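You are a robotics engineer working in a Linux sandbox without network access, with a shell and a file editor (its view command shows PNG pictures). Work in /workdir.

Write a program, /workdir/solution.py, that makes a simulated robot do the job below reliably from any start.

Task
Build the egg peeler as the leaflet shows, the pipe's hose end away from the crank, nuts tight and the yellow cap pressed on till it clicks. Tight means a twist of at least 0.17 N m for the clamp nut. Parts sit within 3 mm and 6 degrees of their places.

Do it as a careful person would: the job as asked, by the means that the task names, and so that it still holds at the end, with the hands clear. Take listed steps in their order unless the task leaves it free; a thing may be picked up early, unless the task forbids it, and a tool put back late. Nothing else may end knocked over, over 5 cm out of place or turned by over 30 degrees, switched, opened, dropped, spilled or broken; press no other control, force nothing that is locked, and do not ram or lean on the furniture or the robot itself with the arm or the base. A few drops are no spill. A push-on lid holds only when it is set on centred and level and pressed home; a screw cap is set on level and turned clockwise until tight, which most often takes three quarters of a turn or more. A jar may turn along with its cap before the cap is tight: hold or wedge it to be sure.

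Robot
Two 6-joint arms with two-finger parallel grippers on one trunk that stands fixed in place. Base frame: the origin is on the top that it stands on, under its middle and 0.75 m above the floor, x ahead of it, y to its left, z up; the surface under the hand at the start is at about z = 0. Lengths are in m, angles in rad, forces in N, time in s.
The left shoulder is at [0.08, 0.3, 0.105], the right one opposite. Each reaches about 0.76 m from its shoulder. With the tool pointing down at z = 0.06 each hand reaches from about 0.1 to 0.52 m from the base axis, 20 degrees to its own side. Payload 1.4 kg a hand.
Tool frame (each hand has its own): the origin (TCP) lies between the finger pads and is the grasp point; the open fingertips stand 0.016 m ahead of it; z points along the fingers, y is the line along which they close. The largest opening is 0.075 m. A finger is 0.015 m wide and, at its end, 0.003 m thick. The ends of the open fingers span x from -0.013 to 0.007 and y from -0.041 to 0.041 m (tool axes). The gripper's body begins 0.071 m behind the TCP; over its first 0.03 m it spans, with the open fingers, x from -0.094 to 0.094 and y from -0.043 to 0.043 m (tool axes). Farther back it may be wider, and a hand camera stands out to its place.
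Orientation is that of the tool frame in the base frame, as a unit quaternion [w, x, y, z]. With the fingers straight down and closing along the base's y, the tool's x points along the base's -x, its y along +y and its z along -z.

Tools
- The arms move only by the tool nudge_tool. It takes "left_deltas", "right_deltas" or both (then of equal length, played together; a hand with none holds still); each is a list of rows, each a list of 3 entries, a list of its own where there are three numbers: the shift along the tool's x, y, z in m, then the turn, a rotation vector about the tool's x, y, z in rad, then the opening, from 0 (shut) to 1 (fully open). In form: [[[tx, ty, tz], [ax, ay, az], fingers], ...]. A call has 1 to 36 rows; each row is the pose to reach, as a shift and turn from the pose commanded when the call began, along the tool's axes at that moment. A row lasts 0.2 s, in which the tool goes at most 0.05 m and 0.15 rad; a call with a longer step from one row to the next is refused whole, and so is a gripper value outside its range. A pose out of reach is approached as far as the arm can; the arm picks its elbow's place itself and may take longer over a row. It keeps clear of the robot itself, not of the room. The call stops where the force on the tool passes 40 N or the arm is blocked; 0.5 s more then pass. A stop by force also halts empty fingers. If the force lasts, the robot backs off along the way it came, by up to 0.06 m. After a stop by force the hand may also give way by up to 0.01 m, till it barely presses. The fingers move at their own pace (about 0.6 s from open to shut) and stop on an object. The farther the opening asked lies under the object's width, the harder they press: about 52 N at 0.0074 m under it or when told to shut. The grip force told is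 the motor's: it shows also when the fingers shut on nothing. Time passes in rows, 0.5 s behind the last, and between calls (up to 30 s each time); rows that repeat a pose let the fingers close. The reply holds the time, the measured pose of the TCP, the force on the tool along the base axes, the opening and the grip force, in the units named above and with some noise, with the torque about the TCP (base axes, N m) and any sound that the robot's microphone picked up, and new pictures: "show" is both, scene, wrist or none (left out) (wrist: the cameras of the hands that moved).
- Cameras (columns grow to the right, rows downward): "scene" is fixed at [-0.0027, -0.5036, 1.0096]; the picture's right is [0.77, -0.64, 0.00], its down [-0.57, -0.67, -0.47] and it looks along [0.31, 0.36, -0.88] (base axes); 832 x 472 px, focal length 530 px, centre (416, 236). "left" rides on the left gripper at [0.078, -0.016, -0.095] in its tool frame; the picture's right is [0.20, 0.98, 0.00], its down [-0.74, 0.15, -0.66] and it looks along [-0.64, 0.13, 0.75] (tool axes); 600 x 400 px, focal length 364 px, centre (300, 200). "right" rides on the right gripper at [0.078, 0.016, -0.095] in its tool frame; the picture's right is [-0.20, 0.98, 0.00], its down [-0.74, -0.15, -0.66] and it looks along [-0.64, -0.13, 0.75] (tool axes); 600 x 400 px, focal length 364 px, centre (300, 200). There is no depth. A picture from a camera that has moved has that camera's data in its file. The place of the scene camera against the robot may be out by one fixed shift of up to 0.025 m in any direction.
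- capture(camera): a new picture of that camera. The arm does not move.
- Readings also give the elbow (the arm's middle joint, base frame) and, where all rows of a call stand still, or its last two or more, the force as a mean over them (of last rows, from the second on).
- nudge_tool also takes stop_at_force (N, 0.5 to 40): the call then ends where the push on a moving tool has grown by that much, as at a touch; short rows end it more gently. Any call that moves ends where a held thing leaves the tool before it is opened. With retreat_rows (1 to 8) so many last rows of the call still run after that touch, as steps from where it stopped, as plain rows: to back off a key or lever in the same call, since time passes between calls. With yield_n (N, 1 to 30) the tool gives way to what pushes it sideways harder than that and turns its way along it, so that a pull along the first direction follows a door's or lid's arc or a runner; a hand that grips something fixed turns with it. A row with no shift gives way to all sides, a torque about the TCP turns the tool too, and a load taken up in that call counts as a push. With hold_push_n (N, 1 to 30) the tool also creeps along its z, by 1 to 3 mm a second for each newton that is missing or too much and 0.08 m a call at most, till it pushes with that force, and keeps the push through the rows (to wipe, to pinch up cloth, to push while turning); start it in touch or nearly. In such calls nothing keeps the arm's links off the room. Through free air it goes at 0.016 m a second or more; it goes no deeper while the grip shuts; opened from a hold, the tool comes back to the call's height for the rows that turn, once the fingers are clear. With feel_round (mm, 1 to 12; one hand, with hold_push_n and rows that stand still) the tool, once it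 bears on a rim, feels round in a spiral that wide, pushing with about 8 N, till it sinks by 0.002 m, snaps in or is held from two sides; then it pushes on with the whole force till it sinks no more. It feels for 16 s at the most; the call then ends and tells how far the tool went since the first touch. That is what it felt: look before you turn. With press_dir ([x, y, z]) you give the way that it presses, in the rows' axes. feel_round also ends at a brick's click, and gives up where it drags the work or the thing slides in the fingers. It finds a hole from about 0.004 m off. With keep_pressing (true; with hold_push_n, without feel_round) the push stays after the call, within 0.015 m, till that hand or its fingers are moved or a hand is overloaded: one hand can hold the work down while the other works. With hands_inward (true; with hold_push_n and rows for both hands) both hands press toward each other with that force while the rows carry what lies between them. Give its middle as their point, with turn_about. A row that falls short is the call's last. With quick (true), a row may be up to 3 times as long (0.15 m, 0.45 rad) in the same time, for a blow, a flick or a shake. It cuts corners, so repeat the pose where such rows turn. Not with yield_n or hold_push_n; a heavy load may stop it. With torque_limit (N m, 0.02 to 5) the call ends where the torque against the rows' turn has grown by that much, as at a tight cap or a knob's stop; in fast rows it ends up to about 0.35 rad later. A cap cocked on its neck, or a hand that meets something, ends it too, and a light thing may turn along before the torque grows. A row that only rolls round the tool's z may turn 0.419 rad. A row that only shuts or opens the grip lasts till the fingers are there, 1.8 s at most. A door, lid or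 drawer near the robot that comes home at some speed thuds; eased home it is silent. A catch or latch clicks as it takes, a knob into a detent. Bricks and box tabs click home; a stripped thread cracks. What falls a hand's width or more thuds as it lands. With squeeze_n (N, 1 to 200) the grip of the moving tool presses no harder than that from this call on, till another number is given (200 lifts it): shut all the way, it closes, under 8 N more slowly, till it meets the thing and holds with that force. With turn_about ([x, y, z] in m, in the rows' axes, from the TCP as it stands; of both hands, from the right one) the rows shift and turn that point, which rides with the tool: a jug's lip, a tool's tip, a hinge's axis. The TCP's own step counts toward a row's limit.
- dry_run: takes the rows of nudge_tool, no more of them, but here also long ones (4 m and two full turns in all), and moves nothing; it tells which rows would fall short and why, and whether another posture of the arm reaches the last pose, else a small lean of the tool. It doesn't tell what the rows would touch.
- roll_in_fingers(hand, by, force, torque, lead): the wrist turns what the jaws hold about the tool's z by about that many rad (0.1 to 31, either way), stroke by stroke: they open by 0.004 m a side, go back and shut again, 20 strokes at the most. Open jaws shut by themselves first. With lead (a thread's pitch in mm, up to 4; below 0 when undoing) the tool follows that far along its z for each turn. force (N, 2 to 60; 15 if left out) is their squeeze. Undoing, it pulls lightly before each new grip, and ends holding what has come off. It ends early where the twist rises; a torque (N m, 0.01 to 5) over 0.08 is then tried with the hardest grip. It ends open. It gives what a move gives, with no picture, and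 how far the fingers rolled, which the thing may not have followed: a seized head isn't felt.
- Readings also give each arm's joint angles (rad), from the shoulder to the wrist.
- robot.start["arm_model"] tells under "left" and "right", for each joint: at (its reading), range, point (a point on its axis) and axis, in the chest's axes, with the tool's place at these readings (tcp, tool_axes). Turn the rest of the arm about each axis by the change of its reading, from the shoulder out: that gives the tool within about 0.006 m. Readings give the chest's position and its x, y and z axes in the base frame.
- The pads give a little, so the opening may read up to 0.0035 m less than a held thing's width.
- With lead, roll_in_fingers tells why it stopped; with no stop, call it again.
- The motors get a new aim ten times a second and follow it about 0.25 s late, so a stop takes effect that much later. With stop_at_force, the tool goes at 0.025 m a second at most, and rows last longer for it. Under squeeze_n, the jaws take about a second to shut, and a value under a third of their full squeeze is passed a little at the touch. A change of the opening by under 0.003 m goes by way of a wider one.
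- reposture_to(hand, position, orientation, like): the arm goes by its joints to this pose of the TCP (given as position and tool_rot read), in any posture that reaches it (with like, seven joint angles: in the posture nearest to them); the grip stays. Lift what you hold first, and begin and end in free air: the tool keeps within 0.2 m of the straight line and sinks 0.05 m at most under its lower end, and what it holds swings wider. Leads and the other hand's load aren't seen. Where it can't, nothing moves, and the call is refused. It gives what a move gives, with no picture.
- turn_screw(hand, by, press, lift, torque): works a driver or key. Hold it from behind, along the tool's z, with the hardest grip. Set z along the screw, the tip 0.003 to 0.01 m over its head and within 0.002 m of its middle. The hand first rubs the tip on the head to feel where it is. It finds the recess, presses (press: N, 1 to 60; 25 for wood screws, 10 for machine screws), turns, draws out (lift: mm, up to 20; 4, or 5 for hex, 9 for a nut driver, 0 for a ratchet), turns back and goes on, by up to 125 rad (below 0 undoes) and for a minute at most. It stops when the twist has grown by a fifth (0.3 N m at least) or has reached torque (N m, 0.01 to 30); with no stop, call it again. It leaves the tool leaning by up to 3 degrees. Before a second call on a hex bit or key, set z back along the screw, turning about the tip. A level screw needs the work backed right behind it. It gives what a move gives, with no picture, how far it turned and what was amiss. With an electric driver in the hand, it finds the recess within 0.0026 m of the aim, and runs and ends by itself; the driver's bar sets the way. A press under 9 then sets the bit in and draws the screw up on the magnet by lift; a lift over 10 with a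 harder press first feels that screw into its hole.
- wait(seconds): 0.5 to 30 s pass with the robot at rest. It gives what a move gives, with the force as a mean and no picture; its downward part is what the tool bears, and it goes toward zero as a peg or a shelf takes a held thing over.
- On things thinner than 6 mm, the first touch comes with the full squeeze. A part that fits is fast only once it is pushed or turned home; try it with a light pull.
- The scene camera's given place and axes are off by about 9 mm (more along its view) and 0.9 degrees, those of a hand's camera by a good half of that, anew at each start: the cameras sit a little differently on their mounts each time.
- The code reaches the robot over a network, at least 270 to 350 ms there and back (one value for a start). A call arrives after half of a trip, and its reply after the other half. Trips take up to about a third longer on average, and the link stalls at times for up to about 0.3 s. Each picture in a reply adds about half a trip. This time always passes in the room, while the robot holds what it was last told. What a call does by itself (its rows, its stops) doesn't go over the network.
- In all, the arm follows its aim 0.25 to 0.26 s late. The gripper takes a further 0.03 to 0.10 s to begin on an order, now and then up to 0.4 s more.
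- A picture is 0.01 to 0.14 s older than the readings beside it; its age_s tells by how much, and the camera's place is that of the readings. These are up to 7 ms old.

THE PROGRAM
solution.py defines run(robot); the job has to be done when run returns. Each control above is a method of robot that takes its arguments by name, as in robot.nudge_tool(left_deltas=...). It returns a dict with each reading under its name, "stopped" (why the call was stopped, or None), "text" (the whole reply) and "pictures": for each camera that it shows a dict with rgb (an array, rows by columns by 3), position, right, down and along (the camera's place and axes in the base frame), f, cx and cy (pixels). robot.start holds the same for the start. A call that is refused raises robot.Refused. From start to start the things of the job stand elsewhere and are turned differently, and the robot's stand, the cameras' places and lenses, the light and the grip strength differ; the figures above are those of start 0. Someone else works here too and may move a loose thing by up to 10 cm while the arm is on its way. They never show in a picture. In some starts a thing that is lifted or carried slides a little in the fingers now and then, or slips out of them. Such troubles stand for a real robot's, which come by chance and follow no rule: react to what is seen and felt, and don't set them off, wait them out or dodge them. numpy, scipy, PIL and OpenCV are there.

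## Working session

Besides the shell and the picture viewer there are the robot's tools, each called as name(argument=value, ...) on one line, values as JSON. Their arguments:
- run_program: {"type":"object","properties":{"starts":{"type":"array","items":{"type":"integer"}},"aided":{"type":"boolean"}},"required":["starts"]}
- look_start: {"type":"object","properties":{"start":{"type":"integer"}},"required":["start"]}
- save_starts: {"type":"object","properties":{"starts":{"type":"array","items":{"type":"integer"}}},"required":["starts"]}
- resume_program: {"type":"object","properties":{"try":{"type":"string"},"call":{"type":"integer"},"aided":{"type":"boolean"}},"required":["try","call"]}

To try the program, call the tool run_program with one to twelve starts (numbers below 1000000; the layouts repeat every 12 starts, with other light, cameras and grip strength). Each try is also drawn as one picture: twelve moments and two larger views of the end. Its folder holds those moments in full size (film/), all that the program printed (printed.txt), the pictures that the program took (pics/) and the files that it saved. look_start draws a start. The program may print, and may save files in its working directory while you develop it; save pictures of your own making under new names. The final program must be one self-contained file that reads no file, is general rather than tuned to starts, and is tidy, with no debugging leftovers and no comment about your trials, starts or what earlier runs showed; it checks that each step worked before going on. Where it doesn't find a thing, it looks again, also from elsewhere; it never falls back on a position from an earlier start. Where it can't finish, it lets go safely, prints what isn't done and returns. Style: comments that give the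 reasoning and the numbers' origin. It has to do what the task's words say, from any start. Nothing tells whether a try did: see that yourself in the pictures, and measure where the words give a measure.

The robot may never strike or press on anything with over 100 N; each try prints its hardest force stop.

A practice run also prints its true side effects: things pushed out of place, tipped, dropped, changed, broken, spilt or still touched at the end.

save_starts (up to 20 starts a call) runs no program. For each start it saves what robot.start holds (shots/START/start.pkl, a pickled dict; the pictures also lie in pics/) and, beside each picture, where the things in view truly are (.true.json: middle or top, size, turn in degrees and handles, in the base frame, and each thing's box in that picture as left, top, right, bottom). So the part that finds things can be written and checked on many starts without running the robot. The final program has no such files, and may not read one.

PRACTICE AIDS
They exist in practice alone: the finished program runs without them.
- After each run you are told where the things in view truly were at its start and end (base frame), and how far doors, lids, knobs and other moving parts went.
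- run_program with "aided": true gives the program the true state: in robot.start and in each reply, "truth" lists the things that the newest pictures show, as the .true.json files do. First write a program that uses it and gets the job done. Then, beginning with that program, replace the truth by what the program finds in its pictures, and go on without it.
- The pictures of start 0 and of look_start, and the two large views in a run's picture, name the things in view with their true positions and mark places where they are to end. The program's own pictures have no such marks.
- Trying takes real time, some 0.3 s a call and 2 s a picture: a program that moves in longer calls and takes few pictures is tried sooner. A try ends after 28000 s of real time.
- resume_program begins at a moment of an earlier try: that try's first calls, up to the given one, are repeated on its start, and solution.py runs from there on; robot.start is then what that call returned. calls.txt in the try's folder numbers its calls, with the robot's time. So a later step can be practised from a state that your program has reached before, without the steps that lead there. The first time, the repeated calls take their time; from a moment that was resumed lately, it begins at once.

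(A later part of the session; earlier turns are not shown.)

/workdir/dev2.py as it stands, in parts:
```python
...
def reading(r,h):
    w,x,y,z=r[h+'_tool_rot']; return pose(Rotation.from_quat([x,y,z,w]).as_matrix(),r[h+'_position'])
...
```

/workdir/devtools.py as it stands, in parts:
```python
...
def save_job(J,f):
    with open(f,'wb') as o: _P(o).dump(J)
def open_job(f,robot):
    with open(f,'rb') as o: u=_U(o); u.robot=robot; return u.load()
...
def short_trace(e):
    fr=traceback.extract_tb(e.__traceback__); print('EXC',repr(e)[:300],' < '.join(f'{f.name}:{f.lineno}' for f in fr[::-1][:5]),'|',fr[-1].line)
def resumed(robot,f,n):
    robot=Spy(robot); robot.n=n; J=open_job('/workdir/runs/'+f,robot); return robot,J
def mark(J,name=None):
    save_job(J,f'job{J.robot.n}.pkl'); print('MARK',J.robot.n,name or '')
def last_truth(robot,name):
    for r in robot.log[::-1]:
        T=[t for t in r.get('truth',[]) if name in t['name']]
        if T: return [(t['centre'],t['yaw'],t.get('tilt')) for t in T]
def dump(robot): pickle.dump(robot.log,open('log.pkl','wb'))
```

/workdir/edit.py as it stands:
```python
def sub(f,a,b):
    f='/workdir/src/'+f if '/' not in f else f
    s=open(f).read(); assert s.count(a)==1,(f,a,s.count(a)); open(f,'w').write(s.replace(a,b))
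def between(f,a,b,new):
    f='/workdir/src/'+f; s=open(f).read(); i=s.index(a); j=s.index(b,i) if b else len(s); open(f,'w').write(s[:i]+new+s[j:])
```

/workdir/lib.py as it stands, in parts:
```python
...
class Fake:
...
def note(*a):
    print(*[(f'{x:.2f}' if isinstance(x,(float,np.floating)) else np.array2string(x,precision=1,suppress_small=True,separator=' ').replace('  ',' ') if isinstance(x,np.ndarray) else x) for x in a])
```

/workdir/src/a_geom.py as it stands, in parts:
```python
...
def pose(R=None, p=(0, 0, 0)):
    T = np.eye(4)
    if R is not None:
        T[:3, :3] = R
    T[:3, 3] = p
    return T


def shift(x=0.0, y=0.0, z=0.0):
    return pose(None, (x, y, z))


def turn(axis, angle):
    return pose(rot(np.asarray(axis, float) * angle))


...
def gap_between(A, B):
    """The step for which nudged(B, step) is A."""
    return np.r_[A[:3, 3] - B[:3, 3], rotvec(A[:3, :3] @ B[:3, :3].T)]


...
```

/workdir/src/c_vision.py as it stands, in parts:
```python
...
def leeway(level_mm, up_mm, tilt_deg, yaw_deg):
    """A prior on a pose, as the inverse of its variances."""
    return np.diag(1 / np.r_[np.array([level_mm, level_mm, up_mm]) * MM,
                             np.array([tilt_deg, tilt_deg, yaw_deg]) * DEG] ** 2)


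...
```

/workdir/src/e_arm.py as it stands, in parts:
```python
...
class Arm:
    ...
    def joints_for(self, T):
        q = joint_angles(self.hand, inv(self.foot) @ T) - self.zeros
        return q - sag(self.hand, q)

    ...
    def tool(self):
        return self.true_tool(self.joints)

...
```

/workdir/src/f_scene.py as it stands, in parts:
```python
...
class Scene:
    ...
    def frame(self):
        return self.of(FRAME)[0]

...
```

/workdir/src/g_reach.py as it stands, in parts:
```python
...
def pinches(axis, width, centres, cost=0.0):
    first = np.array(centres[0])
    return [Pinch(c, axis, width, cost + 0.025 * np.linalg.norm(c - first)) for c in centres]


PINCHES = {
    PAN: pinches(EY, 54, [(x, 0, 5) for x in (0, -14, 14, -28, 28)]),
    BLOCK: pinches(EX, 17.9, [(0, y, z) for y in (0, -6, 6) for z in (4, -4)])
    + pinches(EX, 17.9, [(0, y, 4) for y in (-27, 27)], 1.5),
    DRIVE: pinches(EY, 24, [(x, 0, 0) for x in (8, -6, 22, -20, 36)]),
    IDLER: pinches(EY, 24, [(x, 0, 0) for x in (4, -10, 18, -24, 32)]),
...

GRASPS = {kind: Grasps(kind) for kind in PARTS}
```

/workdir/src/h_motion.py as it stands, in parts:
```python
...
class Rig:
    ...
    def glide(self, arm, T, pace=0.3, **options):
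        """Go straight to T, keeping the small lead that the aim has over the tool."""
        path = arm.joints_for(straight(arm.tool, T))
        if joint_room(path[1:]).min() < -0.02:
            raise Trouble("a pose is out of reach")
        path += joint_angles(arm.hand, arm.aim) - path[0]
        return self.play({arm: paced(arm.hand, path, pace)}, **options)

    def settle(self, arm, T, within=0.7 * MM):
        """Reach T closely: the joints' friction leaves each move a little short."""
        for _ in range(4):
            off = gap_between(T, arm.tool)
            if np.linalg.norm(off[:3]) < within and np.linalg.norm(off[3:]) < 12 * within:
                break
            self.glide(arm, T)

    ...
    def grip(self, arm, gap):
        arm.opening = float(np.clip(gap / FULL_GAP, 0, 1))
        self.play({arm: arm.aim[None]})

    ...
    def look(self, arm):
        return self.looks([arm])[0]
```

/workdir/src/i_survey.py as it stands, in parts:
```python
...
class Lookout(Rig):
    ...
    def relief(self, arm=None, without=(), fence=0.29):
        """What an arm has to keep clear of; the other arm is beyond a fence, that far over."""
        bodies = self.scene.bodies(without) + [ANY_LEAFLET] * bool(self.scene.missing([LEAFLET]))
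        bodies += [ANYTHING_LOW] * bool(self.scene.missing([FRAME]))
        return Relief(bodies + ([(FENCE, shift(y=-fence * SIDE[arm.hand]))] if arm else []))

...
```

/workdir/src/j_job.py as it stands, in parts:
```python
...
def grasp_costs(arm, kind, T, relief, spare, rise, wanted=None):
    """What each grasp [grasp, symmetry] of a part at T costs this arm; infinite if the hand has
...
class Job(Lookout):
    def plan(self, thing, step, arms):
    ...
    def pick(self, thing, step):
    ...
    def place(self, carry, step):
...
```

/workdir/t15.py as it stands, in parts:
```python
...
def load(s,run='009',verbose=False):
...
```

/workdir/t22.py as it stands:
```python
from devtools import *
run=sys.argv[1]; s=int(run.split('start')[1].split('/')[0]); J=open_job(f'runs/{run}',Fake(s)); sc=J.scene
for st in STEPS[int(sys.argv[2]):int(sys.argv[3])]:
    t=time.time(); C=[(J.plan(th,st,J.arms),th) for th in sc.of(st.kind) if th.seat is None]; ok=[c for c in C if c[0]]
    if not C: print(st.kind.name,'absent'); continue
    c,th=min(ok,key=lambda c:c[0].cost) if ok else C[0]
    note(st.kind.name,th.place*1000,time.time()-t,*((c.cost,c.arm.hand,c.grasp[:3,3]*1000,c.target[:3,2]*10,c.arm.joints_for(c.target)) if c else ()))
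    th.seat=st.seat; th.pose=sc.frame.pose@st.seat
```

```bash
cd /workdir && ls runs/017_start1 runs/017_start1/pics | head -60; tail -5 runs/017_start1/calls.txt; ls v pics | head -80
```

```text
runs/017_start1:
calls.txt
film
film.png
job236.pkl
job268.pkl
job303.pkl
log.pkl
pics
printed.txt
solution.py

runs/017_start1/pics:
235_left.json
235_left.png
237_left.json
237_left.png
239_left.json
239_left.png
251_left.json
251_left.png
256_left.json
256_left.png
261_left.json
261_left.png
267_left.json
267_left.png
271_left.json
271_left.png
274_right.json
274_right.png
276_right.json
276_right.png
285_right.json
285_right.png
290_right.json
290_right.png
296_right.json
296_right.png
301_right.json
301_right.png
305_right.json
305_right.png
308_right.json
308_right.png
310_right.json
310_right.png
323_right.json
323_right.png
328_right.json
328_right.png
334_right.json
334_right.png
338_right.json
338_right.png
342_right.json
342_right.png
299 649.0 s nudge_tool
300 652.0 s nudge_tool
301 653.5 s nudge_tool
302 655.5 s nudge_tool
303 656.5 s nudge_tool
pics:

v:
a.png
b.png
m0.png
m1.png
m2.png
```

View /workdir/start0/pics/000_scene.png

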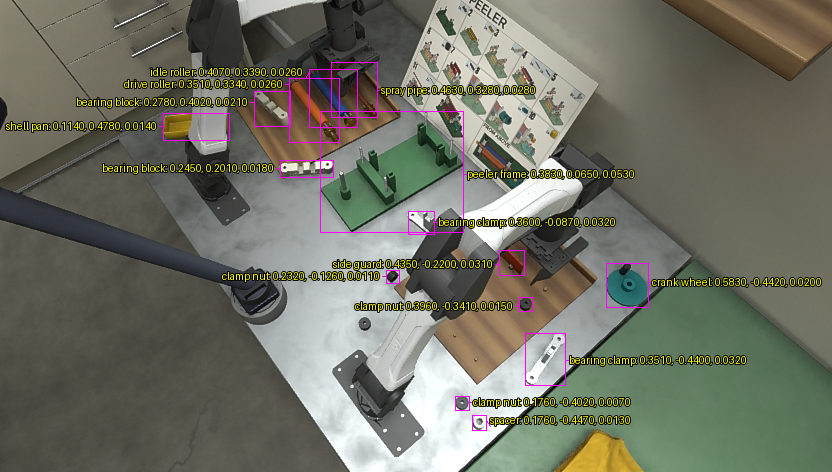

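```bash
cd /workdir && python t22.py 017_start1/job303.pkl 7 17; cat > solution.py <<'EOF'
import sys; sys.path.insert(0,'/workdir')
from devtools import *
def run(robot):
    robot,J=resumed(robot,'017_start1/job303.pkl',303); sc=J.scene
    try:
        for st in STEPS[7:8]:
            th=min([t for t in sc.of(st.kind) if t.seat is None],key=lambda th:(J.plan(th,st,J.arms) or [99])[0]); c=J.pick(th,st); arm=c.arm
            T=J.place(c,st); z0=T[2,3]-st.entry-0.003
            save_job(J,'a.pkl'); J.carry=c; J.T=T; mark(J)
            ok=J.glide(arm,shift(z=-st.entry-0.003-0.004)@T,0.15,stop_at_force=8); note('down',ok,(arm.tool[2,3]-z0)*1000,arm.force,gap_between(arm.tool,T)*U, arm.joints)
            J.look(arm); print(last_truth(robot,st.kind.name)); mark(J)
    except Exception as e: short_trace(e)
    dump(robot)
EOF
```

```text
clamp nut [213.1  7.3  6.6] 0.84 2.63 left [-1.9 -0. 10.8] [-0.7 -1.5 -9.9] [-0.5 0.  1.9 1.2 0.1 -1.5]
clamp nut [444.3 -82.3  7. ] 0.49 3.46 left [ 0.5 1.8 10.8] [-0.3 -1.6 -9.9] [-0.3 0.3 1.6 1.2 0.1 -1.6]
clamp nut [92.6 32.2 5.7] 0.42 3.34 right [-1.  1.7 10.8] [-0.7 1.6 -9.9] [ 0.6 0.2 1.8 1.2 -0.2 1.8]
clamp nut [ 151.3 -232.   6.4] 0.17 6.21 right [ 1.7 -1. 10.8] [-0.3 1.7 -9.8] [ 0.5 0.4 1.5 1.2 -0.2 1.9]
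side guard [ 492. -269.5  31.5] 0.22 0.09 right [ 0.7 -0. 13.9] [ 0.2 1.8 -9.8] [ 1.  0.5 1.2 1.2 -0.1 -0.5]
side guard [ 437.3 -269.5  29.9] 0.11 0.91 right [16.7 0. 17.5] [ 0.2 3.5 -9.4] [ 0.8 0.5 1.2 1.1 -0.2 -0.7]
spacer [ 251.8 -243.9  20.8] 0.53 0.18 right [-0.2 0.7 10.9] [ 1.6 -0.8 -9.8] [0.6 0.2 1.8 1. 0.2 1.2]
crank wheel [ 414.6 -431.4  15.3] 0.08 0.88 right [ 1.8 0.5 15.8] [-0.3 1.7 -9.8] [ 0.4 0.1 1.9 1.1 -0.2 1.8]
spindle cap [ 149.7 -378.   8.6] 0.14 3.80 right [-0.5 -1.8 9.8] [ 1.4 -1.2 -9.8] [ 0.9 0.1 1.8 1.2 0.2 -1.4]
spray pipe [466.7 304.3 30.1] 0.18 0.29 left [-13.4  0.  3.8] [ 0.1 -3.4 -9.4] [-0.8 0.2 1.5 1.1 0.2 0.8]
```

resume_program(try="017_start1", call=303, aided=true)

```text
start 1: the program ran to its end; ended at 669 s after 2 calls; force stops 2, the hardest at 47 N; side effects: none; picture: runs/018_start1/film.png
truly, at the start (base frame, m): peeler frame middle [0.33, -0.005, 0.053], turned -90.0 degrees; shell pan middle [0.162, 0.427, 0.018], turned 47.0 degrees; bearing block middle [0.171, 0.212, 0.018], turned -123.0 degrees; bearing block middle [0.449, 0.077, 0.013], turned 178.0 degrees; drive roller middle [0.353, 0.309, 0.026], turned -88.0 degrees; idle roller middle [0.408, 0.322, 0.026], turned -88.0 degrees; spray pipe middle [0.465, 0.318, 0.028], turned -88.0 degrees; bearing clamp middle [0.352, -0.307, 0.04], turned 117.0 degrees; side guard middle [0.435, -0.27, 0.031], turned -90.0 degrees; bearing clamp middle [0.09, -0.423, 0.032], turned 176.0 degrees; side guard middle [0.49, -0.27, 0.031], turned -90.0 degrees; spacer middle [0.25, -0.245, 0.021], turned 12.0 degrees; crank wheel middle [0.413, -0.432, 0.028], turned 55.0 degrees; clamp nut middle [0.09, 0.031, 0.007], turned 93.0 degrees; clamp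 nut middle [0.211, 0.006, 0.007], turned -21.0 degrees; spindle cap middle [0.148, -0.379, 0.008], turned 147.0 degrees
truly, at the end (base frame, m): peeler frame middle [0.33, -0.005, 0.053], turned -90.0 degrees; shell pan middle [0.33, 0.035, 0.03], turned -90.0 degrees; bearing block middle [0.329, -0.05, 0.063], turned 90.0 degrees; bearing block middle [0.33, 0.121, 0.063], turned -90.0 degrees; drive roller middle [0.316, 0.024, 0.063], turned -90.0 degrees; idle roller middle [0.404, 0.325, 0.031], turned -85.0 degrees; spray pipe middle [0.465, 0.318, 0.028], turned -88.0 degrees; bearing clamp middle [0.323, 0.125, 0.121], turned -84.0 degrees; bearing clamp middle [0.09, -0.423, 0.032], turned 176.0 degrees; crank wheel middle [0.413, -0.432, 0.028], turned 55.0 degrees; clamp nut middle [0.442, -0.083, 0.007], turned 15.0 degrees; clamp nut middle [0.15, -0.233, 0.007], turned -126.0 degrees; clamp nut middle [0.211, 0.006, 0.007], turned -21.0 degrees; spindle cap middle [0.148, -0.379, 0.008], turned 147.0 degrees; roller board middle [0.364, 0.311, 0.016], turned -88.0 degrees; peeler fittings board middle [0.38, -0.32, 0.015], turned -90.0 degrees
EXC Trouble('a move was cut short: None') travel:1393 < go:1693 < pick:1707 < run:7 | raise Trouble("a move was cut short: " + str(self.reply["stopped"]))
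```

```bash
cd /workdir && for r in 016 017 018; do echo $r; wc -l runs/${r}_start1/calls.txt; sed -n '1,3p;63p;136p;200,204p;236p;268p;300,306p' runs/${r}_start1/calls.txt | tr '\n' ';'; echo; done; cat runs/017_start1/printed.txt | cut -c1-260; cat runs/016_start1/printed.txt | tail -20 | cut -c1-260
```

```text
016
202 runs/016_start1/calls.txt
1 4.0 s nudge_tool;2 4.4 s capture;3 4.9 s capture;63 224.0 s capture;136 340.8 s capture;200 468.4 s nudge_tool;201 470.4 s nudge_tool;202 471.5 s nudge_tool;
017
303 runs/017_start1/calls.txt
1 4.0 s nudge_tool;2 4.4 s capture;3 4.9 s capture;63 224.0 s capture;136 340.8 s capture;200 468.3 s nudge_tool;201 470.3 s nudge_tool;202 471.4 s nudge_tool;203 475.5 s nudge_tool;204 476.5 s nudge_tool;236 527.5 s nudge_tool;268 593.4 s nudge_tool;300 652.0 s nudge_tool;301 653.5 s nudge_tool;302 655.5 s nudge_tool;303 656.5 s nudge_tool;
018
305 runs/018_start1/calls.txt
1 4.0 s nudge_tool;2 4.4 s capture;3 4.9 s capture;63 224.0 s capture;136 340.8 s capture;200 468.3 s nudge_tool;201 470.3 s nudge_tool;202 471.4 s nudge_tool;203 475.5 s nudge_tool;204 476.5 s nudge_tool;236 523.6 s nudge_tool;268 589.1 s nudge_tool;300 651.2 s nudge_tool;301 652.4 s nudge_tool;302 654.5 s nudge_tool;303 655.5 s nudge_tool;304 663.3 s nudge_tool;305 669.2 s nudge_tool;
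hover idle roller left 0.76 0.69 [-0.6 -2.4 -1.4 0.3 0.  0.3]
near 0.78 0.77 [-0.  1.5 1. -0.5 -0. -0.1] cost 5.11 [ 2.1 0. 10.8]
gap 22.70 24.00 off [ 0.2 -0.6 -0.8 0. -0.  0.1]
  load 0.76 0.49 [-0.3 0.8 -1.8 0.  0.3 0.1] frame 0.60 0.18 [-2.3 -0.7 0.6 0.1 -0.2 -0. ] [0.2 0.5 0.3] off [-3.4 -6.6 -5.5 -1.2 -0.  0.3]
  load 0.77 0.49 [ 0.3 0.1 0.3 -0. -0.2 -0. ] frame 0.64 0.21 [-0. -0.1 0.1 0.  0. -0. ] [0.1 0.3 0.2] off [ 0.1 -0.6 0.4 0.1 0. -0.3]
  load 0.78 0.49 [-0.1 -0. -0.1 0.  0.1 0. ] frame 0.63 0.20 [ 0.5 0. -0.  0.  0.  0. ] [0.1 0.3 0.2] off [ 1.  0.2 1.2 -0.1 -0.  0.2]
  load 0.77 0.49 [-0.1 -0.  0.2 -0. -0.1 -0. ] frame 0.62 0.21 [ 0.5 0.1 -0.1 0.1 -0.  0. ] [0.1 0.3 0.2] off [0.1 0.5 0.3 0.2 0. 0.1]
down True 10.22 [ 1.3 -1.5 0.2] [ 0.5  0.2 -10.8  0.  -0.2 -0.2]
[([0.341, 0.031, 0.063], -90.0, 8)]
MARK 236 
hover bearing clamp right 0.59 0.46 [-2. -0.2 0.6 0.6 -0.7 -0. ]
near 0.69 0.86 [-0.2 -0.2 -0.1 -0.5 1.3 0. ] cost 1.31 [ 0. -2.7 7.5]
gap 7.10 7.70 off [-0.3 0.4 0.3 -0.1 0.2 0.1]
  load 0.24 0.61 [-2.5 0.6 0.1 -2.6 -2.1 2. ] frame 0.44 0.40 [ 2.1 -0.1 0.1 0. -0.3 0.2] [0.2 0.3 0.6] off [ 1.1 1. -4.3 1.5 -2.1 2.8]
  load 0.28 0.59 [-1.9 0.5 0.1 -1.9 -0.4 0.6] frame 0.49 0.38 [ 0.5 -0.2 0.1 -0.1 -0.3 -0.1] [0.1 0.2 0.4] off [ 2.6 2.4 -2.2 1.6 -0.4 1.5]
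  load 0.29 0.59 [-0.7 0.4 0.1 -1.  0.9 0.6] frame 0.51 0.39 [-0.3 -0.1 -0.4 -0.1 -0.1 0. ] [0.1 0.3 0.4] off [ 3.  2.5 -1.7 0.8 1.  1.7]
  load 0.27 0.59 [-0.1 0.1 -0.1 -0.3 -0.1 -0. ] frame 0.54 0.38 [-0.1 -0.1 -0.4 -0.1 -0.1 -0.1] [0.1 0.3 0.4] off [ 2.7 2.3 -2.4 1.1 0.6 1.4]
down False 34.24 [-0.4 0.7 1.8] [-3.9 -6.6 7.2 0.2 -2.8 -3.3]
[([0.33, 0.12, 0.108], -90.0, 0), ([0.09, -0.423, 0.032], 176.0, 0)]
MARK 268 
hover bearing clamp right 0.72 0.82 [ 0.5 1. -1. -1. -1.9 0.7]
near 0.68 1.00 [-0. -0.4 0.1 -0.1 -0.2 0.1] cost 5.83 [ 0.7 -0. 29.9]
gap 22.20 22.60 off [-4.6 -0.5 24.4 -0.2 0.1 0.1]
  load 0.59 0.91 [-0.1 -1.3 -0.6 0.3 -0.6 0. ] frame 0.48 0.47 [-1. -0.4 0.3 0.2 0.1 -0.4] [0.3 0.4 0.5] off [-1.5 -1.1 17.5 -0.  0.5 0.1]
  load 0.63 0.92 [-0.2 -0.2 0.1 -0.  0.6 -0. ] frame 0.50 0.44 [ 0.3 -0.2 0.  0.  0.1 -0. ] [0.2 0.4 0.5] off [ 1.6 1.2 -0.3 0.9 0. -0.2]
  load 0.64 0.92 [-0. -0. -0. -0.  0.2 0. ] frame 0.54 0.45 [ 0.1 -0.2 0.  0.1 0.1 -0.1] [0.2 0.4 0.4] off [ 0.5 0.3 -0.5 0.3 0.1 -0.2]
  load 0.64 0.92 [-0. 0. -0. 0. 0. 0.] frame 0.53 0.48 [-0.1 0.1 0.2 -0.  0.1 -0. ] [0.2 0.4 0.4] off [0.2 0. 0.1 0.2 0. 0.1]
down True 2.29 [ 1. -0.6 4.7] [ -0.4  0.5 -24.7  0.4 -0.5  0. ]
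[([0.33, 0.12, 0.108], -90.0, 0), ([0.329, -0.05, 0.108], -90.0, 0)]
MARK 303 
near 0.63 0.99 [ 0.5 -1.3 1. -3.2 1.4 -0.4] cost 0.68 [-0. -7.4 7.8]
gap 17.40 17.90 off [-0.4 0.2 -0.6 -0.2 -0.  0.2]
  load 0.19 0.57 [ 0.3 -0.  0.5 0.3 -0.1 -0.1] frame 0.72 0.28 [ 0.3 -2.2 -0.8 -0.  0.1 -0.1] [0.2 0.1 0.2] off [ -1.2 -0.3 -13.  -0.1  0.7  0.2]
  load 0.23 0.58 [ 0.2 -0.1 0.8 1.  0.6 0.2] frame 0.69 0.30 [ 0.2 0.2 0.4 0. -0. -0. ] [0.1 0.1 0.2] off [-0.2 0.5 0.8 0.8 -0.5 0.6]
  load 0.24 0.59 [ 0.3 -0.1 0.4 0.7 0.5 0.1] frame 0.69 0.30 [-0.3 0.2 0.1 -0. -0.  0.1] [0.1 0.1 0.1] off [-0.3 0.4 0.  0.5 -0.5 0.4]
  load 0.23 0.59 [ 0.5 -0.1 0.3 0.7 0.8 0.2] frame 0.68 0.31 [-0.1 0.3 0.1 0. -0.  0. ] [0.1 0.1 0.1] off [ 0.3 0.7 0.3 0.5 -0.7 0.5]
down False 13.88 [-0.9 -0.3 -0.9] [ -2.3 -0.5 -39.1  0.8 -0.9 -0.5]
[([0.33, -0.05, 0.063], 90.0, 0), ([0.331, 0.12, 0.063], -90.0, 0)]
MARK 169 
hover drive roller left 0.72 0.74 [-0.4 -3.6 -1.5 -0.5 -0. -0.6]
near 0.70 0.77 [ 0.3 1.  1.4 -0. -0.  0.1] cost 0.35 [8. 0. 8.]
gap 23.00 24.00 off [ 0.1 0.2 -0.5 0.2 0.1 -0. ]
  load 0.59 0.51 [-1.8 -0.3 -0.4 -0.  2.3 -0.7] frame 0.74 0.17 [-0.7 1.8 -0.4 0. -0.2 0.2] [0.1 0.4 0.3] off [-2.  3.8 -3.7 -1.6 -0. -0.7]
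  load 0.64 0.51 [-0.7 0.2 0.7 0. -0.3 0.1] frame 0.71 0.15 [ 0.7 0.3 0. -0. -0.  0.1] [0.1 0.4 0.2] off [ 0.5 0.9 -0.  0.5 0.  0.1]
  load 0.67 0.51 [ 0.1 -0.1 -0.4 -0.  0.1 -0.1] frame 0.76 0.15 [-0.1 0.3 -0. -0.  0.  0. ] [0.1 0.3 0.2] off [-0.2 1. -0.5 0.1 0.  0.1]
  load 0.67 0.51 [-0.1 0.  0.2 0. -0.1 0. ] frame 0.70 0.15 [-0.1 0.4 0.  0.1 0.  0. ] [0.1 0.3 0.2] off [-0.1 0.3 0.4 0.2 0. -0. ]
down True 1.89 [ 1.4 -2.5 1.7] [ 0.4 -1.4 -19.1  0.1 -0.8 -0.2]
[([0.316, 0.024, 0.063], -90.0, 11)]
MARK 202 
EXC AttributeError("'NoneType' object has no attribute 'arm'") pick:1705 < run:10 | arm = carry.arm
```

View /workdir/runs/018_start1/film.png

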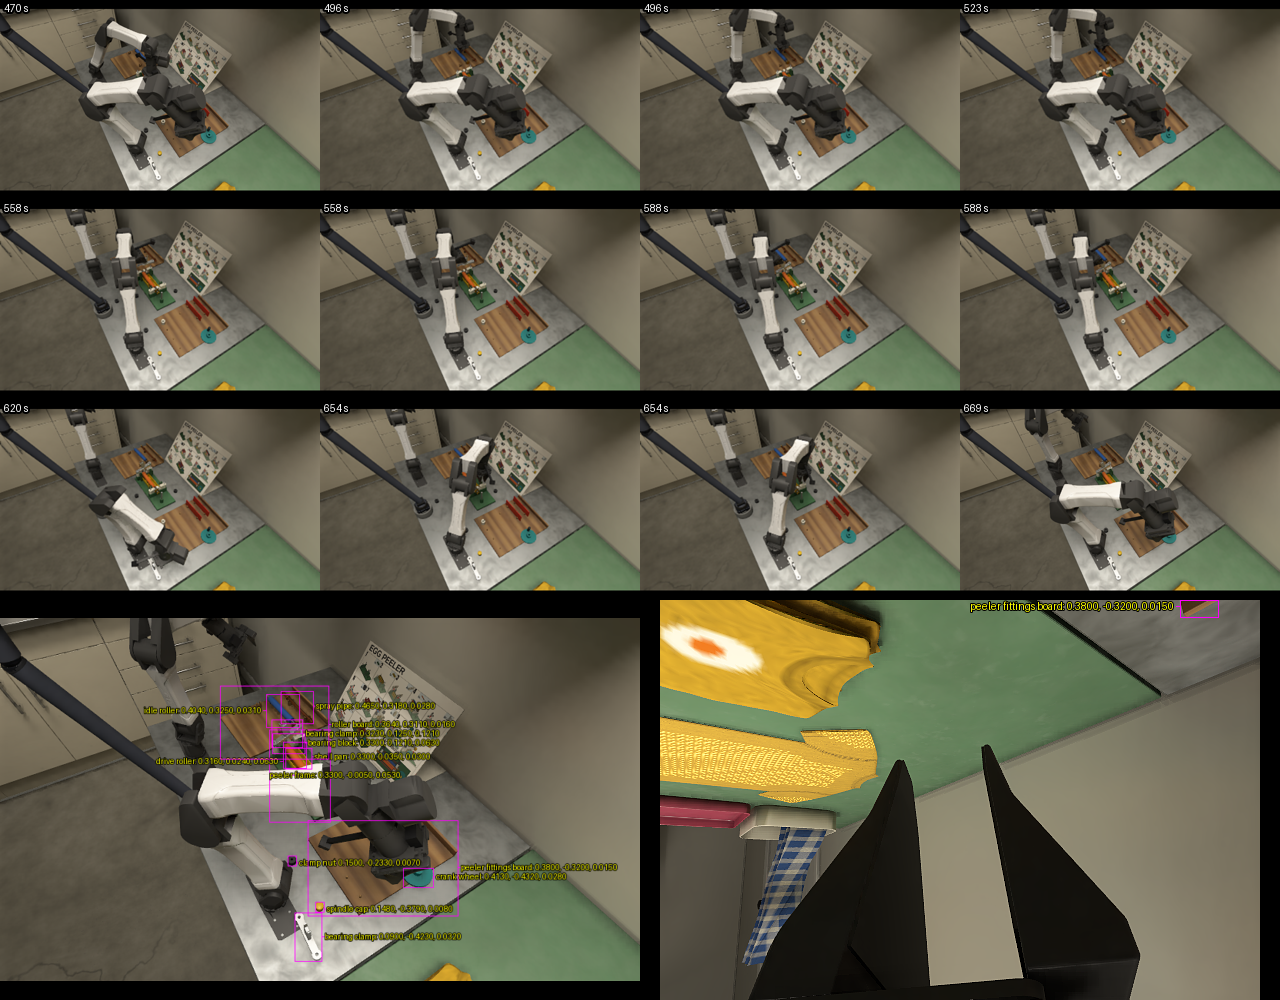

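```bash
cd /workdir && paste <(sed -n '160,240p' runs/017_start1/calls.txt | awk '{print $1,$2}') <(sed -n '160,240p' runs/018_start1/calls.txt | awk '{print $2}') | awk '{printf "%s:%s/%.1f ", $1,$2,$3-$2}'; python - <<'EOF'
import sys; sys.path.insert(0,'/workdir')
from devtools import *
L=pickle.load(open('runs/017_start1/log.pkl','rb'))
print()
for r in L[1:22]: print(r['call'],r['t'],r['stopped'],[(k,str(v)[:200]) for k,v in r.items() if 'reach' in k])
print(L[5].keys())
print(L[5]['text'])
L=pickle.load(open('runs/018_start1/log.pkl','rb'))
print(L[-1]['text'])
EOF
```

```text
160:394.6/0.0 161:395.6/0.0 162:397.4/0.0 163:398.8/0.0 164:400.2/0.0 165:401.3/0.0 166:405.4/0.0 167:406.6/0.0 168:408.6/0.0 169:409.7/0.0 170:415.1/0.0 171:421.6/0.0 172:422.7/0.0 173:424.8/0.0 174:425.8/0.0 175:427.5/0.0 176:428.9/0.0 177:431.0/0.0 178:432.4/0.0 179:433.9/0.0 180:435.3/0.0 181:436.6/0.0 182:438.6/0.0 183:443.3/0.0 184:444.4/0.0 185:446.3/0.0 186:447.9/0.0 187:449.3/0.0 188:450.7/0.0 189:451.7/0.0 190:453.4/0.0 191:454.9/0.0 192:456.3/0.0 193:457.8/0.0 194:458.8/0.0 195:460.5/0.0 196:461.9/0.0 197:463.3/0.0 198:464.4/0.0 199:467.1/0.0 200:468.3/0.0 201:470.3/0.0 202:471.4/0.0 203:475.5/0.0 204:476.5/0.0 205:478.6/0.0 206:479.7/0.0 207:481.3/0.0 208:482.8/0.0 209:484.2/0.0 210:486.2/0.0 211:487.7/0.0 212:489.1/0.0 213:490.6/0.0 214:491.8/0.0 215:493.8/0.0 216:498.6/-3.6 217:499.6/-3.6 218:501.3/-3.6 219:502.8/-3.7 220:504.3/-3.6 221:505.7/-3.6 222:506.8/-3.7 223:508.7/-3.9 224:510.1/-3.9 225:511.5/-3.8 226:513.0/-3.9 227:514.0/-3.9 228:515.6/-3.8 229:517.1/-3.9 230:518.5/-3.8 231:520.0/-3.9 232:521.0/-3.8 233:523.1/-3.8 234:524.4/-3.9 235:526.5/-3.9 236:527.5/-3.9 237:534.7/-3.9 238:538.9/-3.9 239:539.9/-3.9 240:543.9/-3.9 
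(203, 'nudge_tool', {'show': 'none'}) 475.5 None []
(204, 'nudge_tool', {'show': 'wrist'}) 476.5 None []
(205, 'nudge_tool', {'show': 'none'}) 478.6 None []
(206, 'nudge_tool', {'show': 'wrist'}) 479.7 None []
(207, 'nudge_tool', {'show': 'none'}) 481.3 None []
(208, 'nudge_tool', {'show': 'none'}) 482.8 None []
(209, 'nudge_tool', {'show': 'none'}) 484.2 None []
(210, 'nudge_tool', {'show': 'none'}) 486.2 None []
(211, 'nudge_tool', {'show': 'none'}) 487.7 None []
(212, 'nudge_tool', {'show': 'none'}) 489.1 None []
(213, 'nudge_tool', {'show': 'none'}) 490.6 None []
(214, 'nudge_tool', {'show': 'none'}) 491.8 None []
(215, 'nudge_tool', {'show': 'none'}) 493.8 None []
(216, 'nudge_tool', {'show': 'none'}) 498.6 None []
(217, 'nudge_tool', {'show': 'wrist'}) 499.6 None []
(218, 'nudge_tool', {'show': 'none'}) 501.3 None []
(219, 'nudge_tool', {'show': 'none'}) 502.8 None []
(220, 'nudge_tool', {'show': 'none'}) 504.3 None []
(221, 'nudge_tool', {'show': 'none'}) 505.7 None []
(222, 'nudge_tool', {'show': 'wrist'}) 506.8 None []
(223, 'nudge_tool', {'show': 'none'}) 508.7 None []
dict_keys(['stopped', 'text', 't', 'left_position', 'left_tool_rot', 'left_contact_force', 'left_wrist_torque', 'left_finger_gap', 'left_gripper_force', 'left_joint angles', 'left_elbow', 'right_position', 'right_tool_rot', 'right_contact_force', 'right_wrist_torque', 'right_finger_gap', 'right_gripper_force', 'right_joint angles', 'right_elbow', "left joints allow a turn about the tool's z of", 'chest position', 'chest axes', 'truth', 'pictures', 'call'])
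t: 481.3
left_position: [0.4079, 0.3302, 0.0651]
left_tool_rot: [0.059, 0.69, 0.721, -0.037]
left_contact_force: [-0.5, -1.1, 0.2]
left_wrist_torque: [0.02, -0.01, 0.01]
left_finger_gap: 0.0339
left_gripper_force: 0.1
left_joint angles: [-0.026, 0.286, 0.0, 1.717, 1.107, 1.435, -1.55]
left_elbow: [0.1561, 0.3027, 0.3601]
right_position: [0.2243, -0.4578, 0.2724]
right_tool_rot: [0.311, 0.362, 0.868, -0.136]
right_contact_force: [0.1, 0.3, 0.0]
right_wrist_torque: [0.0, 0.04, 0.0]
right_finger_gap: 0.0232
right_gripper_force: 0.0
right_joint angles: [-0.74, -0.464, 0.0, 1.667, 1.248, 1.614, 0.035]
right_elbow: [-0.0115, -0.2322, 0.3425]
left joints allow a turn about the tool's z of: [0.349, -3.84]
chest position: [0.0, 0.0001, 0.1049]
chest axes: [[1.0, 0.0, 0.0], [0.0, 1.0, 0.0], [0.0, 0.0, 1.0]]
t: 669.2
left_position: [0.3659, 0.5103, 0.1835]
left_tool_rot: [0.262, 0.632, 0.703, 0.196]
left_contact_force: [-0.6, 1.3, 1.6]
left_wrist_torque: [-0.02, -0.01, -0.03]
left_finger_gap: 0.0753
left_gripper_force: 0.1
left_joint angles: [-0.707, -0.136, 0.0, 1.876, 0.901, 1.114, -2.053]
left_elbow: [0.0487, 0.2907, 0.3703]
left hand out of reach, approached as far as the arm can: row 25 (row 25: joint 6 at its end (1 is at the shoulder); short by 0.016 m and 0.122 rad)
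right_position: [0.2609, -0.4634, 0.2304]
right_tool_rot: [0.274, 0.357, 0.882, -0.138]
right_contact_force: [-0.8, 0.4, 0.8]
right_wrist_torque: [0.03, 0.01, -0.01]
right_finger_gap: 0.028
right_gripper_force: 0.1
right_joint angles: [-0.613, -0.367, 0.0, 1.77, 1.127, 1.709, 0.112]
right_elbow: [-0.0021, -0.2554, 0.352]
left joints allow a turn about the tool's z of: [0.0, -4.189]
chest position: [0.0, 0.0001, 0.1049]
chest axes: [[1.0, 0.0, 0.0], [0.0, 1.0, 0.0], [0.0, 0.0, 1.0]]
stops so far: 2, the hardest at 47 N
```

```bash
cd /workdir
python - <<'EOF'
from edit import *
sub('g_reach.py','PINCHES = {\n','PINCHES = {\n    FRAME: pinches(EX, 21, [(PIERS[1], y, z) for y in (0, -8, 8) for z in (34, 42)]),\n')
sub('g_reach.py','for kind in PARTS}','for kind in PINCHES}')
EOF
cat > t27.py <<'EOF'
from devtools import *
J=open_job('runs/013_start1/job63.pkl',Fake(1)); sc=J.scene
G=GRASPS[FRAME]; print(G.tools.shape); rel=J.relief(None,[sc.frame])
for t in sc.things: print(t.kind.name,t.place*1000,end='; ')
for arm in J.arms:
    c=grasp_costs(arm,FRAME,sc.frame.pose,rel,8*MM,0.04)[:,0]+G.cost
    for k in np.argsort(c)[:4]: print(arm.hand,c[k],G.tools[k,0][:3,3]*1000,G.tools[k,0][:3,2],G.tools[k,0][:3,0])
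EOF
ls runs/013_start1/*.pkl; python t27.py
```

```text
runs/013_start1/job.pkl
runs/013_start1/job63.pkl
runs/013_start1/log.pkl
(24, 1, 4, 4)
frame [331.5   -4.14   0.  ]; leaflet [554.75   6.04   0.  ]; tray [ 381.54 -319.23    0.  ]; tray [365.6  313.19   0.  ]; shell pan [158.83 430.19  11.1 ]; side guard [ 437.35 -269.52   29.89]; side guard [ 491.95 -269.48   31.46]; bearing clamp [ 353.58 -306.03   28.49]; bearing block [450.35  77.55  13.22]; bearing block [172.28 212.84  15.51]; spacer [ 251.81 -243.9    20.82]; clamp nut [213.14   7.3    6.59]; clamp nut [444.26 -82.27   7.01]; clamp nut [ 151.29 -231.98    6.44]; clamp nut [92.58 32.24  5.7 ]; spindle cap [ 149.67 -377.99    8.63]; idle roller [409.61 325.92  24.19]; bearing clamp [  89.94 -422.03   20.82]; spray pipe [466.66 304.28  30.11]; drive roller [354.82 323.86  23.65]; crank wheel [ 414.55 -431.39   15.27]; left 0.40345747090280243 [45.   -9.37 45.76] [ 0.    0.34 -0.94] [ 0.   -0.94 -0.34]
left 0.5632272064502031 [45.   -9.39 49.88] [ 0.    0.17 -0.98] [ 0.   -0.98 -0.17]
left 0.5706147584281833 [45.   -2.74 49.52] [ 0.    0.34 -0.94] [ 0.   -0.94 -0.34]
left 0.7179491924311228 [45.   -4.   48.93] [ 0.    0.5  -0.87] [ 0.   -0.87 -0.5 ]
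right 0.40345747090280243 [45.   -9.37 45.76] [ 0.    0.34 -0.94] [ 0.   -0.94 -0.34]
right 0.5632272064502031 [45.   -9.39 49.88] [ 0.    0.17 -0.98] [ 0.   -0.98 -0.17]
right 0.5706147584281833 [45.   -2.74 49.52] [ 0.    0.34 -0.94] [ 0.   -0.94 -0.34]
right 0.7179491924311228 [45.   -4.   48.93] [ 0.    0.5  -0.87] [ 0.   -0.87 -0.5 ]
```

```bash
cd /workdir && cat > solution.py <<'EOF'
import sys; sys.path.insert(0,'/workdir')
from devtools import *
def run(robot):
    robot,J=resumed(robot,'013_start1/job63.pkl',63); sc=J.scene
    try:
        fr=sc.frame; arm=J.arms[1]; G=GRASPS[FRAME]; rel=J.relief(None,[fr])
        c=grasp_costs(arm,FRAME,fr.pose,rel,8*MM,0.04)[:,0]+G.cost; g=G.tools[c.argmin(),0]; T=fr.pose@g
        arm.opening=0.031/FULL_GAP
        J.go(arm,arm.joints_for(T@shift(z=-0.05))); J.settle(arm,T@shift(z=-0.05)); J.glide(arm,T); J.settle(arm,T,1.2*MM)
        J.grip(arm,0); note('gap',arm.gap/MM,arm.force)
        hold=inv(arm.tool)@fr.pose
        J.glide(arm,shift(z=0.045)@arm.tool,0.2); v=J.look(arm); note('lifted',gap_between(arm.tool,T)*U,arm.force,arm.torque,arm.gap/MM)
        m=fit(v,FRAME.shape,v.tool@hold,leeway(4,4,6,4),(9,6,4,2.5,1.5,.8)); note(m.score,m.share,gap_between(m.pose,v.tool@hold)*U,m.pose[:3,3]*1000,m.pose[2,:3]/DEG); print(last_truth(robot,'frame'))
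        goal=shift(0.245,-0.06,0)@turn(EZ,-1.25)
        J.glide(arm,shift(z=0.045)@goal@g,0.25); J.settle(arm,shift(z=0.045)@goal@g); v=J.look(arm); note('moved',arm.force,arm.torque); print(last_truth(robot,'frame'))
        m=fit(v,FRAME.shape,v.tool@hold,leeway(4,4,6,4),(9,6,4,2.5,1.5,.8)); note(m.score,m.share,gap_between(m.pose,v.tool@hold)*U,m.pose[:3,3]*1000,m.pose[2,:3]/DEG)
        J.glide(arm,shift(z=0.0)@goal@g,0.12); note('down',gap_between(arm.tool,goal@g)*U,arm.force)
        arm.aim=arm.reading; J.grip(arm,0.031); J.glide(arm,arm.tool@shift(z=-0.06)); J.look(arm); print(last_truth(robot,'frame'))
    except Exception as e: short_trace(e)
    dump(robot)
EOF
```

```text
(no output)
```

resume_program(try="013_start1", call=63, aided=true)

```text
start 1: the program ran to its end; ended at 272 s after 21 calls; force stops 3, the hardest at 45 N; side effects: none; picture: runs/019_start1/film.png
truly, at the start (base frame, m): peeler frame middle [0.33, -0.005, 0.053], turned -90.0 degrees; shell pan middle [0.162, 0.427, 0.018], turned 47.0 degrees; bearing block middle [0.171, 0.212, 0.018], turned -123.0 degrees; bearing block middle [0.449, 0.077, 0.013], turned 178.0 degrees; drive roller middle [0.353, 0.309, 0.026], turned -88.0 degrees; idle roller middle [0.408, 0.322, 0.026], turned -88.0 degrees; spray pipe middle [0.465, 0.318, 0.028], turned -88.0 degrees; bearing clamp middle [0.352, -0.307, 0.04], turned 117.0 degrees; side guard middle [0.435, -0.27, 0.031], turned -90.0 degrees; bearing clamp middle [0.09, -0.423, 0.032], turned 176.0 degrees; side guard middle [0.49, -0.27, 0.031], turned -90.0 degrees; spacer middle [0.25, -0.245, 0.021], turned 12.0 degrees; crank wheel middle [0.413, -0.432, 0.028], turned 55.0 degrees; clamp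 nut middle [0.09, 0.031, 0.007], turned 93.0 degrees; clamp nut middle [0.211, 0.006, 0.007], turned -21.0 degrees; spindle cap middle [0.148, -0.379, 0.008], turned 147.0 degrees
truly, at the end (base frame, m): peeler frame middle [0.33, -0.005, 0.053], turned -90.0 degrees; shell pan middle [0.162, 0.427, 0.018], turned 47.0 degrees; bearing block middle [0.171, 0.212, 0.018], turned -123.0 degrees; bearing block middle [0.449, 0.077, 0.013], turned 178.0 degrees; drive roller middle [0.353, 0.309, 0.026], turned -88.0 degrees; idle roller middle [0.408, 0.322, 0.026], turned -88.0 degrees; spray pipe middle [0.465, 0.318, 0.028], turned -88.0 degrees; bearing clamp middle [0.352, -0.307, 0.04], turned 117.0 degrees; side guard middle [0.435, -0.27, 0.031], turned -90.0 degrees; bearing clamp middle [0.09, -0.423, 0.032], turned 176.0 degrees; side guard middle [0.49, -0.27, 0.031], turned -90.0 degrees; spacer middle [0.25, -0.245, 0.021], turned 12.0 degrees; crank wheel middle [0.413, -0.432, 0.028], turned 55.0 degrees; clamp nut middle [0.442, -0.083, 0.007], turned 15.0 degrees; clamp nut middle [0.09, 0.031, 0.007], turned 93.0 degrees; clamp nut middle [0.15, -0.233, 0.007], turned -126.0 degrees
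gap 0.00 [-0.2 -0.3 0.4]
lifted [-23.6 -1.6 89.9  2.3  2.6  3.1] [-0.9 -0.2 -0.5] [ 0. 0. -0.] 0.00
0.23 0.58 [-1. -1.3 -3.8 -0.1 1.5 -0.1] [329.9 -6.4 34.7] [ 0.6 -2.1 57.3]
[([0.33, -0.005, 0.053], -90.0, 0)]
moved [-0.1 0.6 -0.2] [0. 0. 0.]
[([0.33, -0.005, 0.053], -90.0, 0)]
0.08 0.53 [-2.5 2.3 2.  2.2 2.6 2.9] [272.9 -53.9 -4.2] [-0.1 0.5 57.3]
down [-1.2 0.2 2.3 0.3 -0.6 0.1] [0.6 0. 0.6]
[([0.33, -0.005, 0.053], -90.0, 0)]
```

```bash
cd /workdir && python - <<'EOF'
from devtools import *
L=pickle.load(open('runs/019_start1/log.pkl','rb'))
for r in L[1:]: print(r['call'][0],r['t'],r['right_position'],r['right_contact_force'],r['right_finger_gap'],r['stopped'],[(k[:20],str(v)[:150]) for k,v in r.items() if 'reach' in k])
J=open_job('runs/013_start1/job63.pkl',Fake(1)); print([(a.aim[:3,3],a.reading[:3,3]) for a in J.arms]); print(L[0]['right_position'],L[0]['left_position'])
EOF
```

```text
64 230.1 [0.3651, -0.4516, 0.1666] [-1.3, 0.5, -0.1] 0.0751 None []
65 234.8 [0.3048, -0.0469, 0.1017] [-1.6, -0.2, 4.7] 0.031 None []
66 236.3 [0.3054, -0.0471, 0.1012] [-1.8, -1.8, 7.1] 0.0308 None []
67 237.7 [0.3057, -0.0472, 0.1009] [-2.9, -1.7, 10.5] 0.0308 None []
68 239.2 [0.3055, -0.0471, 0.1007] [-3.1, -1.8, 13.3] 0.0307 None []
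69 240.6 [0.3056, -0.0471, 0.1005] [-3.9, -2.7, 15.0] 0.0307 None []
70 242.7 [0.2969, -0.0528, 0.1007] [-1.8, -0.5, 4.5] 0.031 stopped in row 7 (right hand): the force on the tool passed its limit at 45 N (the readings are from after the stop); the commanded pose is now the measured one []
71 245.4 [0.3038, -0.0487, 0.0951] [-11.2, -6.9, 28.2] 0.0303 None []
72 246.8 [0.2948, -0.053, 0.1009] [-2.3, -0.8, 4.8] 0.0308 stopped in row 4 (right hand): the force on the tool passed its limit at 40 N (the readings are from after the stop); the commanded pose is now the measured one []
73 249.5 [0.3003, -0.0492, 0.095] [-10.6, -7.2, 29.3] 0.0304 None []
74 251.1 [0.3029, -0.0479, 0.0942] [-1.2, -3.2, 11.5] 0.0305 stopped in row 3 (right hand): the force on the tool passed its limit at 44 N (the readings are from after the stop); the commanded pose is now the measured one []
75 252.5 [0.2997, -0.0486, 0.0984] [-0.2, -0.3, 0.4] 0.0 None []
76 255.1 [0.3007, -0.0493, 0.1376] [-0.7, 0.0, -0.7] 0.0 None []
77 256.1 [0.3007, -0.0493, 0.1376] [-0.9, -0.2, -0.5] 0.0 None []
78 260.1 [0.2529, -0.1045, 0.0934] [0.6, 0.6, 0.4] 0.0 None []
79 261.5 [0.2514, -0.1047, 0.0924] [1.5, 1.2, 1.0] 0.0 None []
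80 262.5 [0.2513, -0.1048, 0.0923] [-0.1, 0.6, -0.2] 0.0 None []
81 266.4 [0.2492, -0.1035, 0.0494] [0.6, 0.0, 0.6] 0.0 None []
82 267.7 [0.2489, -0.1036, 0.0479] [0.4, -0.8, 0.5] 0.0311 None []
83 270.3 [0.2303, -0.1112, 0.1015] [0.3, -0.7, 0.0] 0.0311 None []
84 271.3 [0.2303, -0.1112, 0.1015] [0.6, -0.3, 0.0] 0.0311 None []
[(array([0.24, 0.09, 0.28]), array([0.24, 0.09, 0.28])), (array([ 0.37, -0.45,  0.17]), array([ 0.37, -0.45,  0.17]))]
[0.3651, -0.4515, 0.1666] [0.2384, 0.0929, 0.2847]
```

View /workdir/runs/019_start1/film.png

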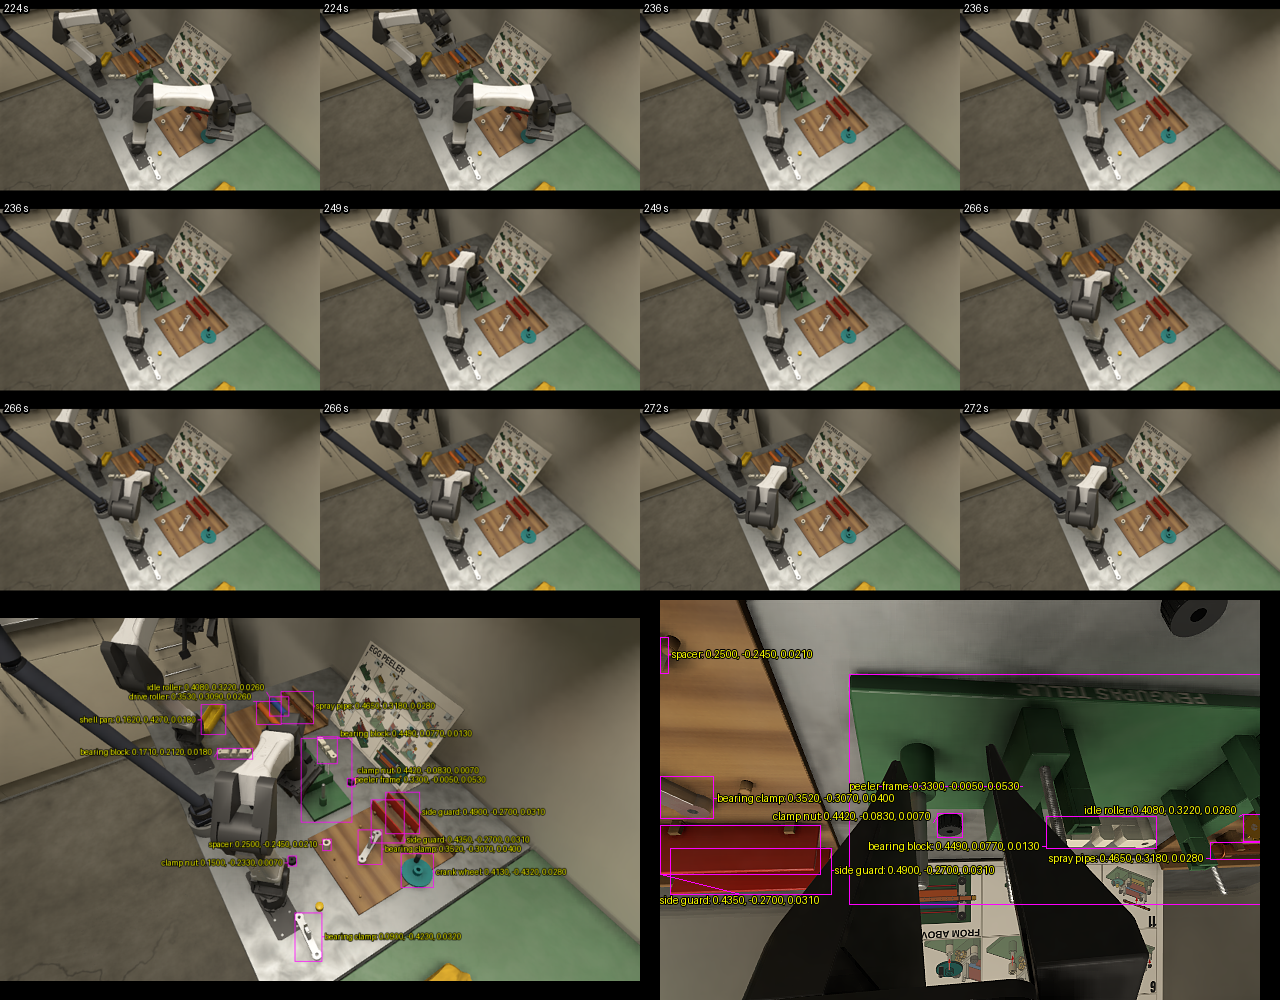

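```bash
cd /workdir && python - <<'EOF'
from edit import *
sub('/workdir/solution.py',"J.go(arm,arm.joints_for(T@shift(z=-0.05))); J.settle(arm,T@shift(z=-0.05));","J.go(arm,arm.joints_for(shift(z=0.06)@T)); J.settle(arm,shift(z=0.06)@T);")
sub('/workdir/solution.py',"J.glide(arm,arm.tool@shift(z=-0.06))","J.glide(arm,shift(z=0.06)@arm.tool)")
sub('/workdir/solution.py',"""        m=fit(v,FRAME.shape,v.tool@hold,leeway(4,4,6,4),(9,6,4,2.5,1.5,.8)); note(m.score,m.share,gap_between(m.pose,v.tool@hold)*U,m.pose[:3,3]*1000,m.pose[2,:3]/DEG); print(last_truth(robot,'frame'))
""","""        m=fit(v,FRAME.shape,v.tool@hold,leeway(4,4,6,4),(9,6,4,2.5,1.5,.8)); note(m.score,m.share,gap_between(m.pose,v.tool@hold)*U,m.pose[:3,3]*1000,m.pose[2,:3]/DEG); print(last_truth(robot,'frame'))
        assert arm.force[2]>-18
""")
EOF
```

```text
(no output)
```

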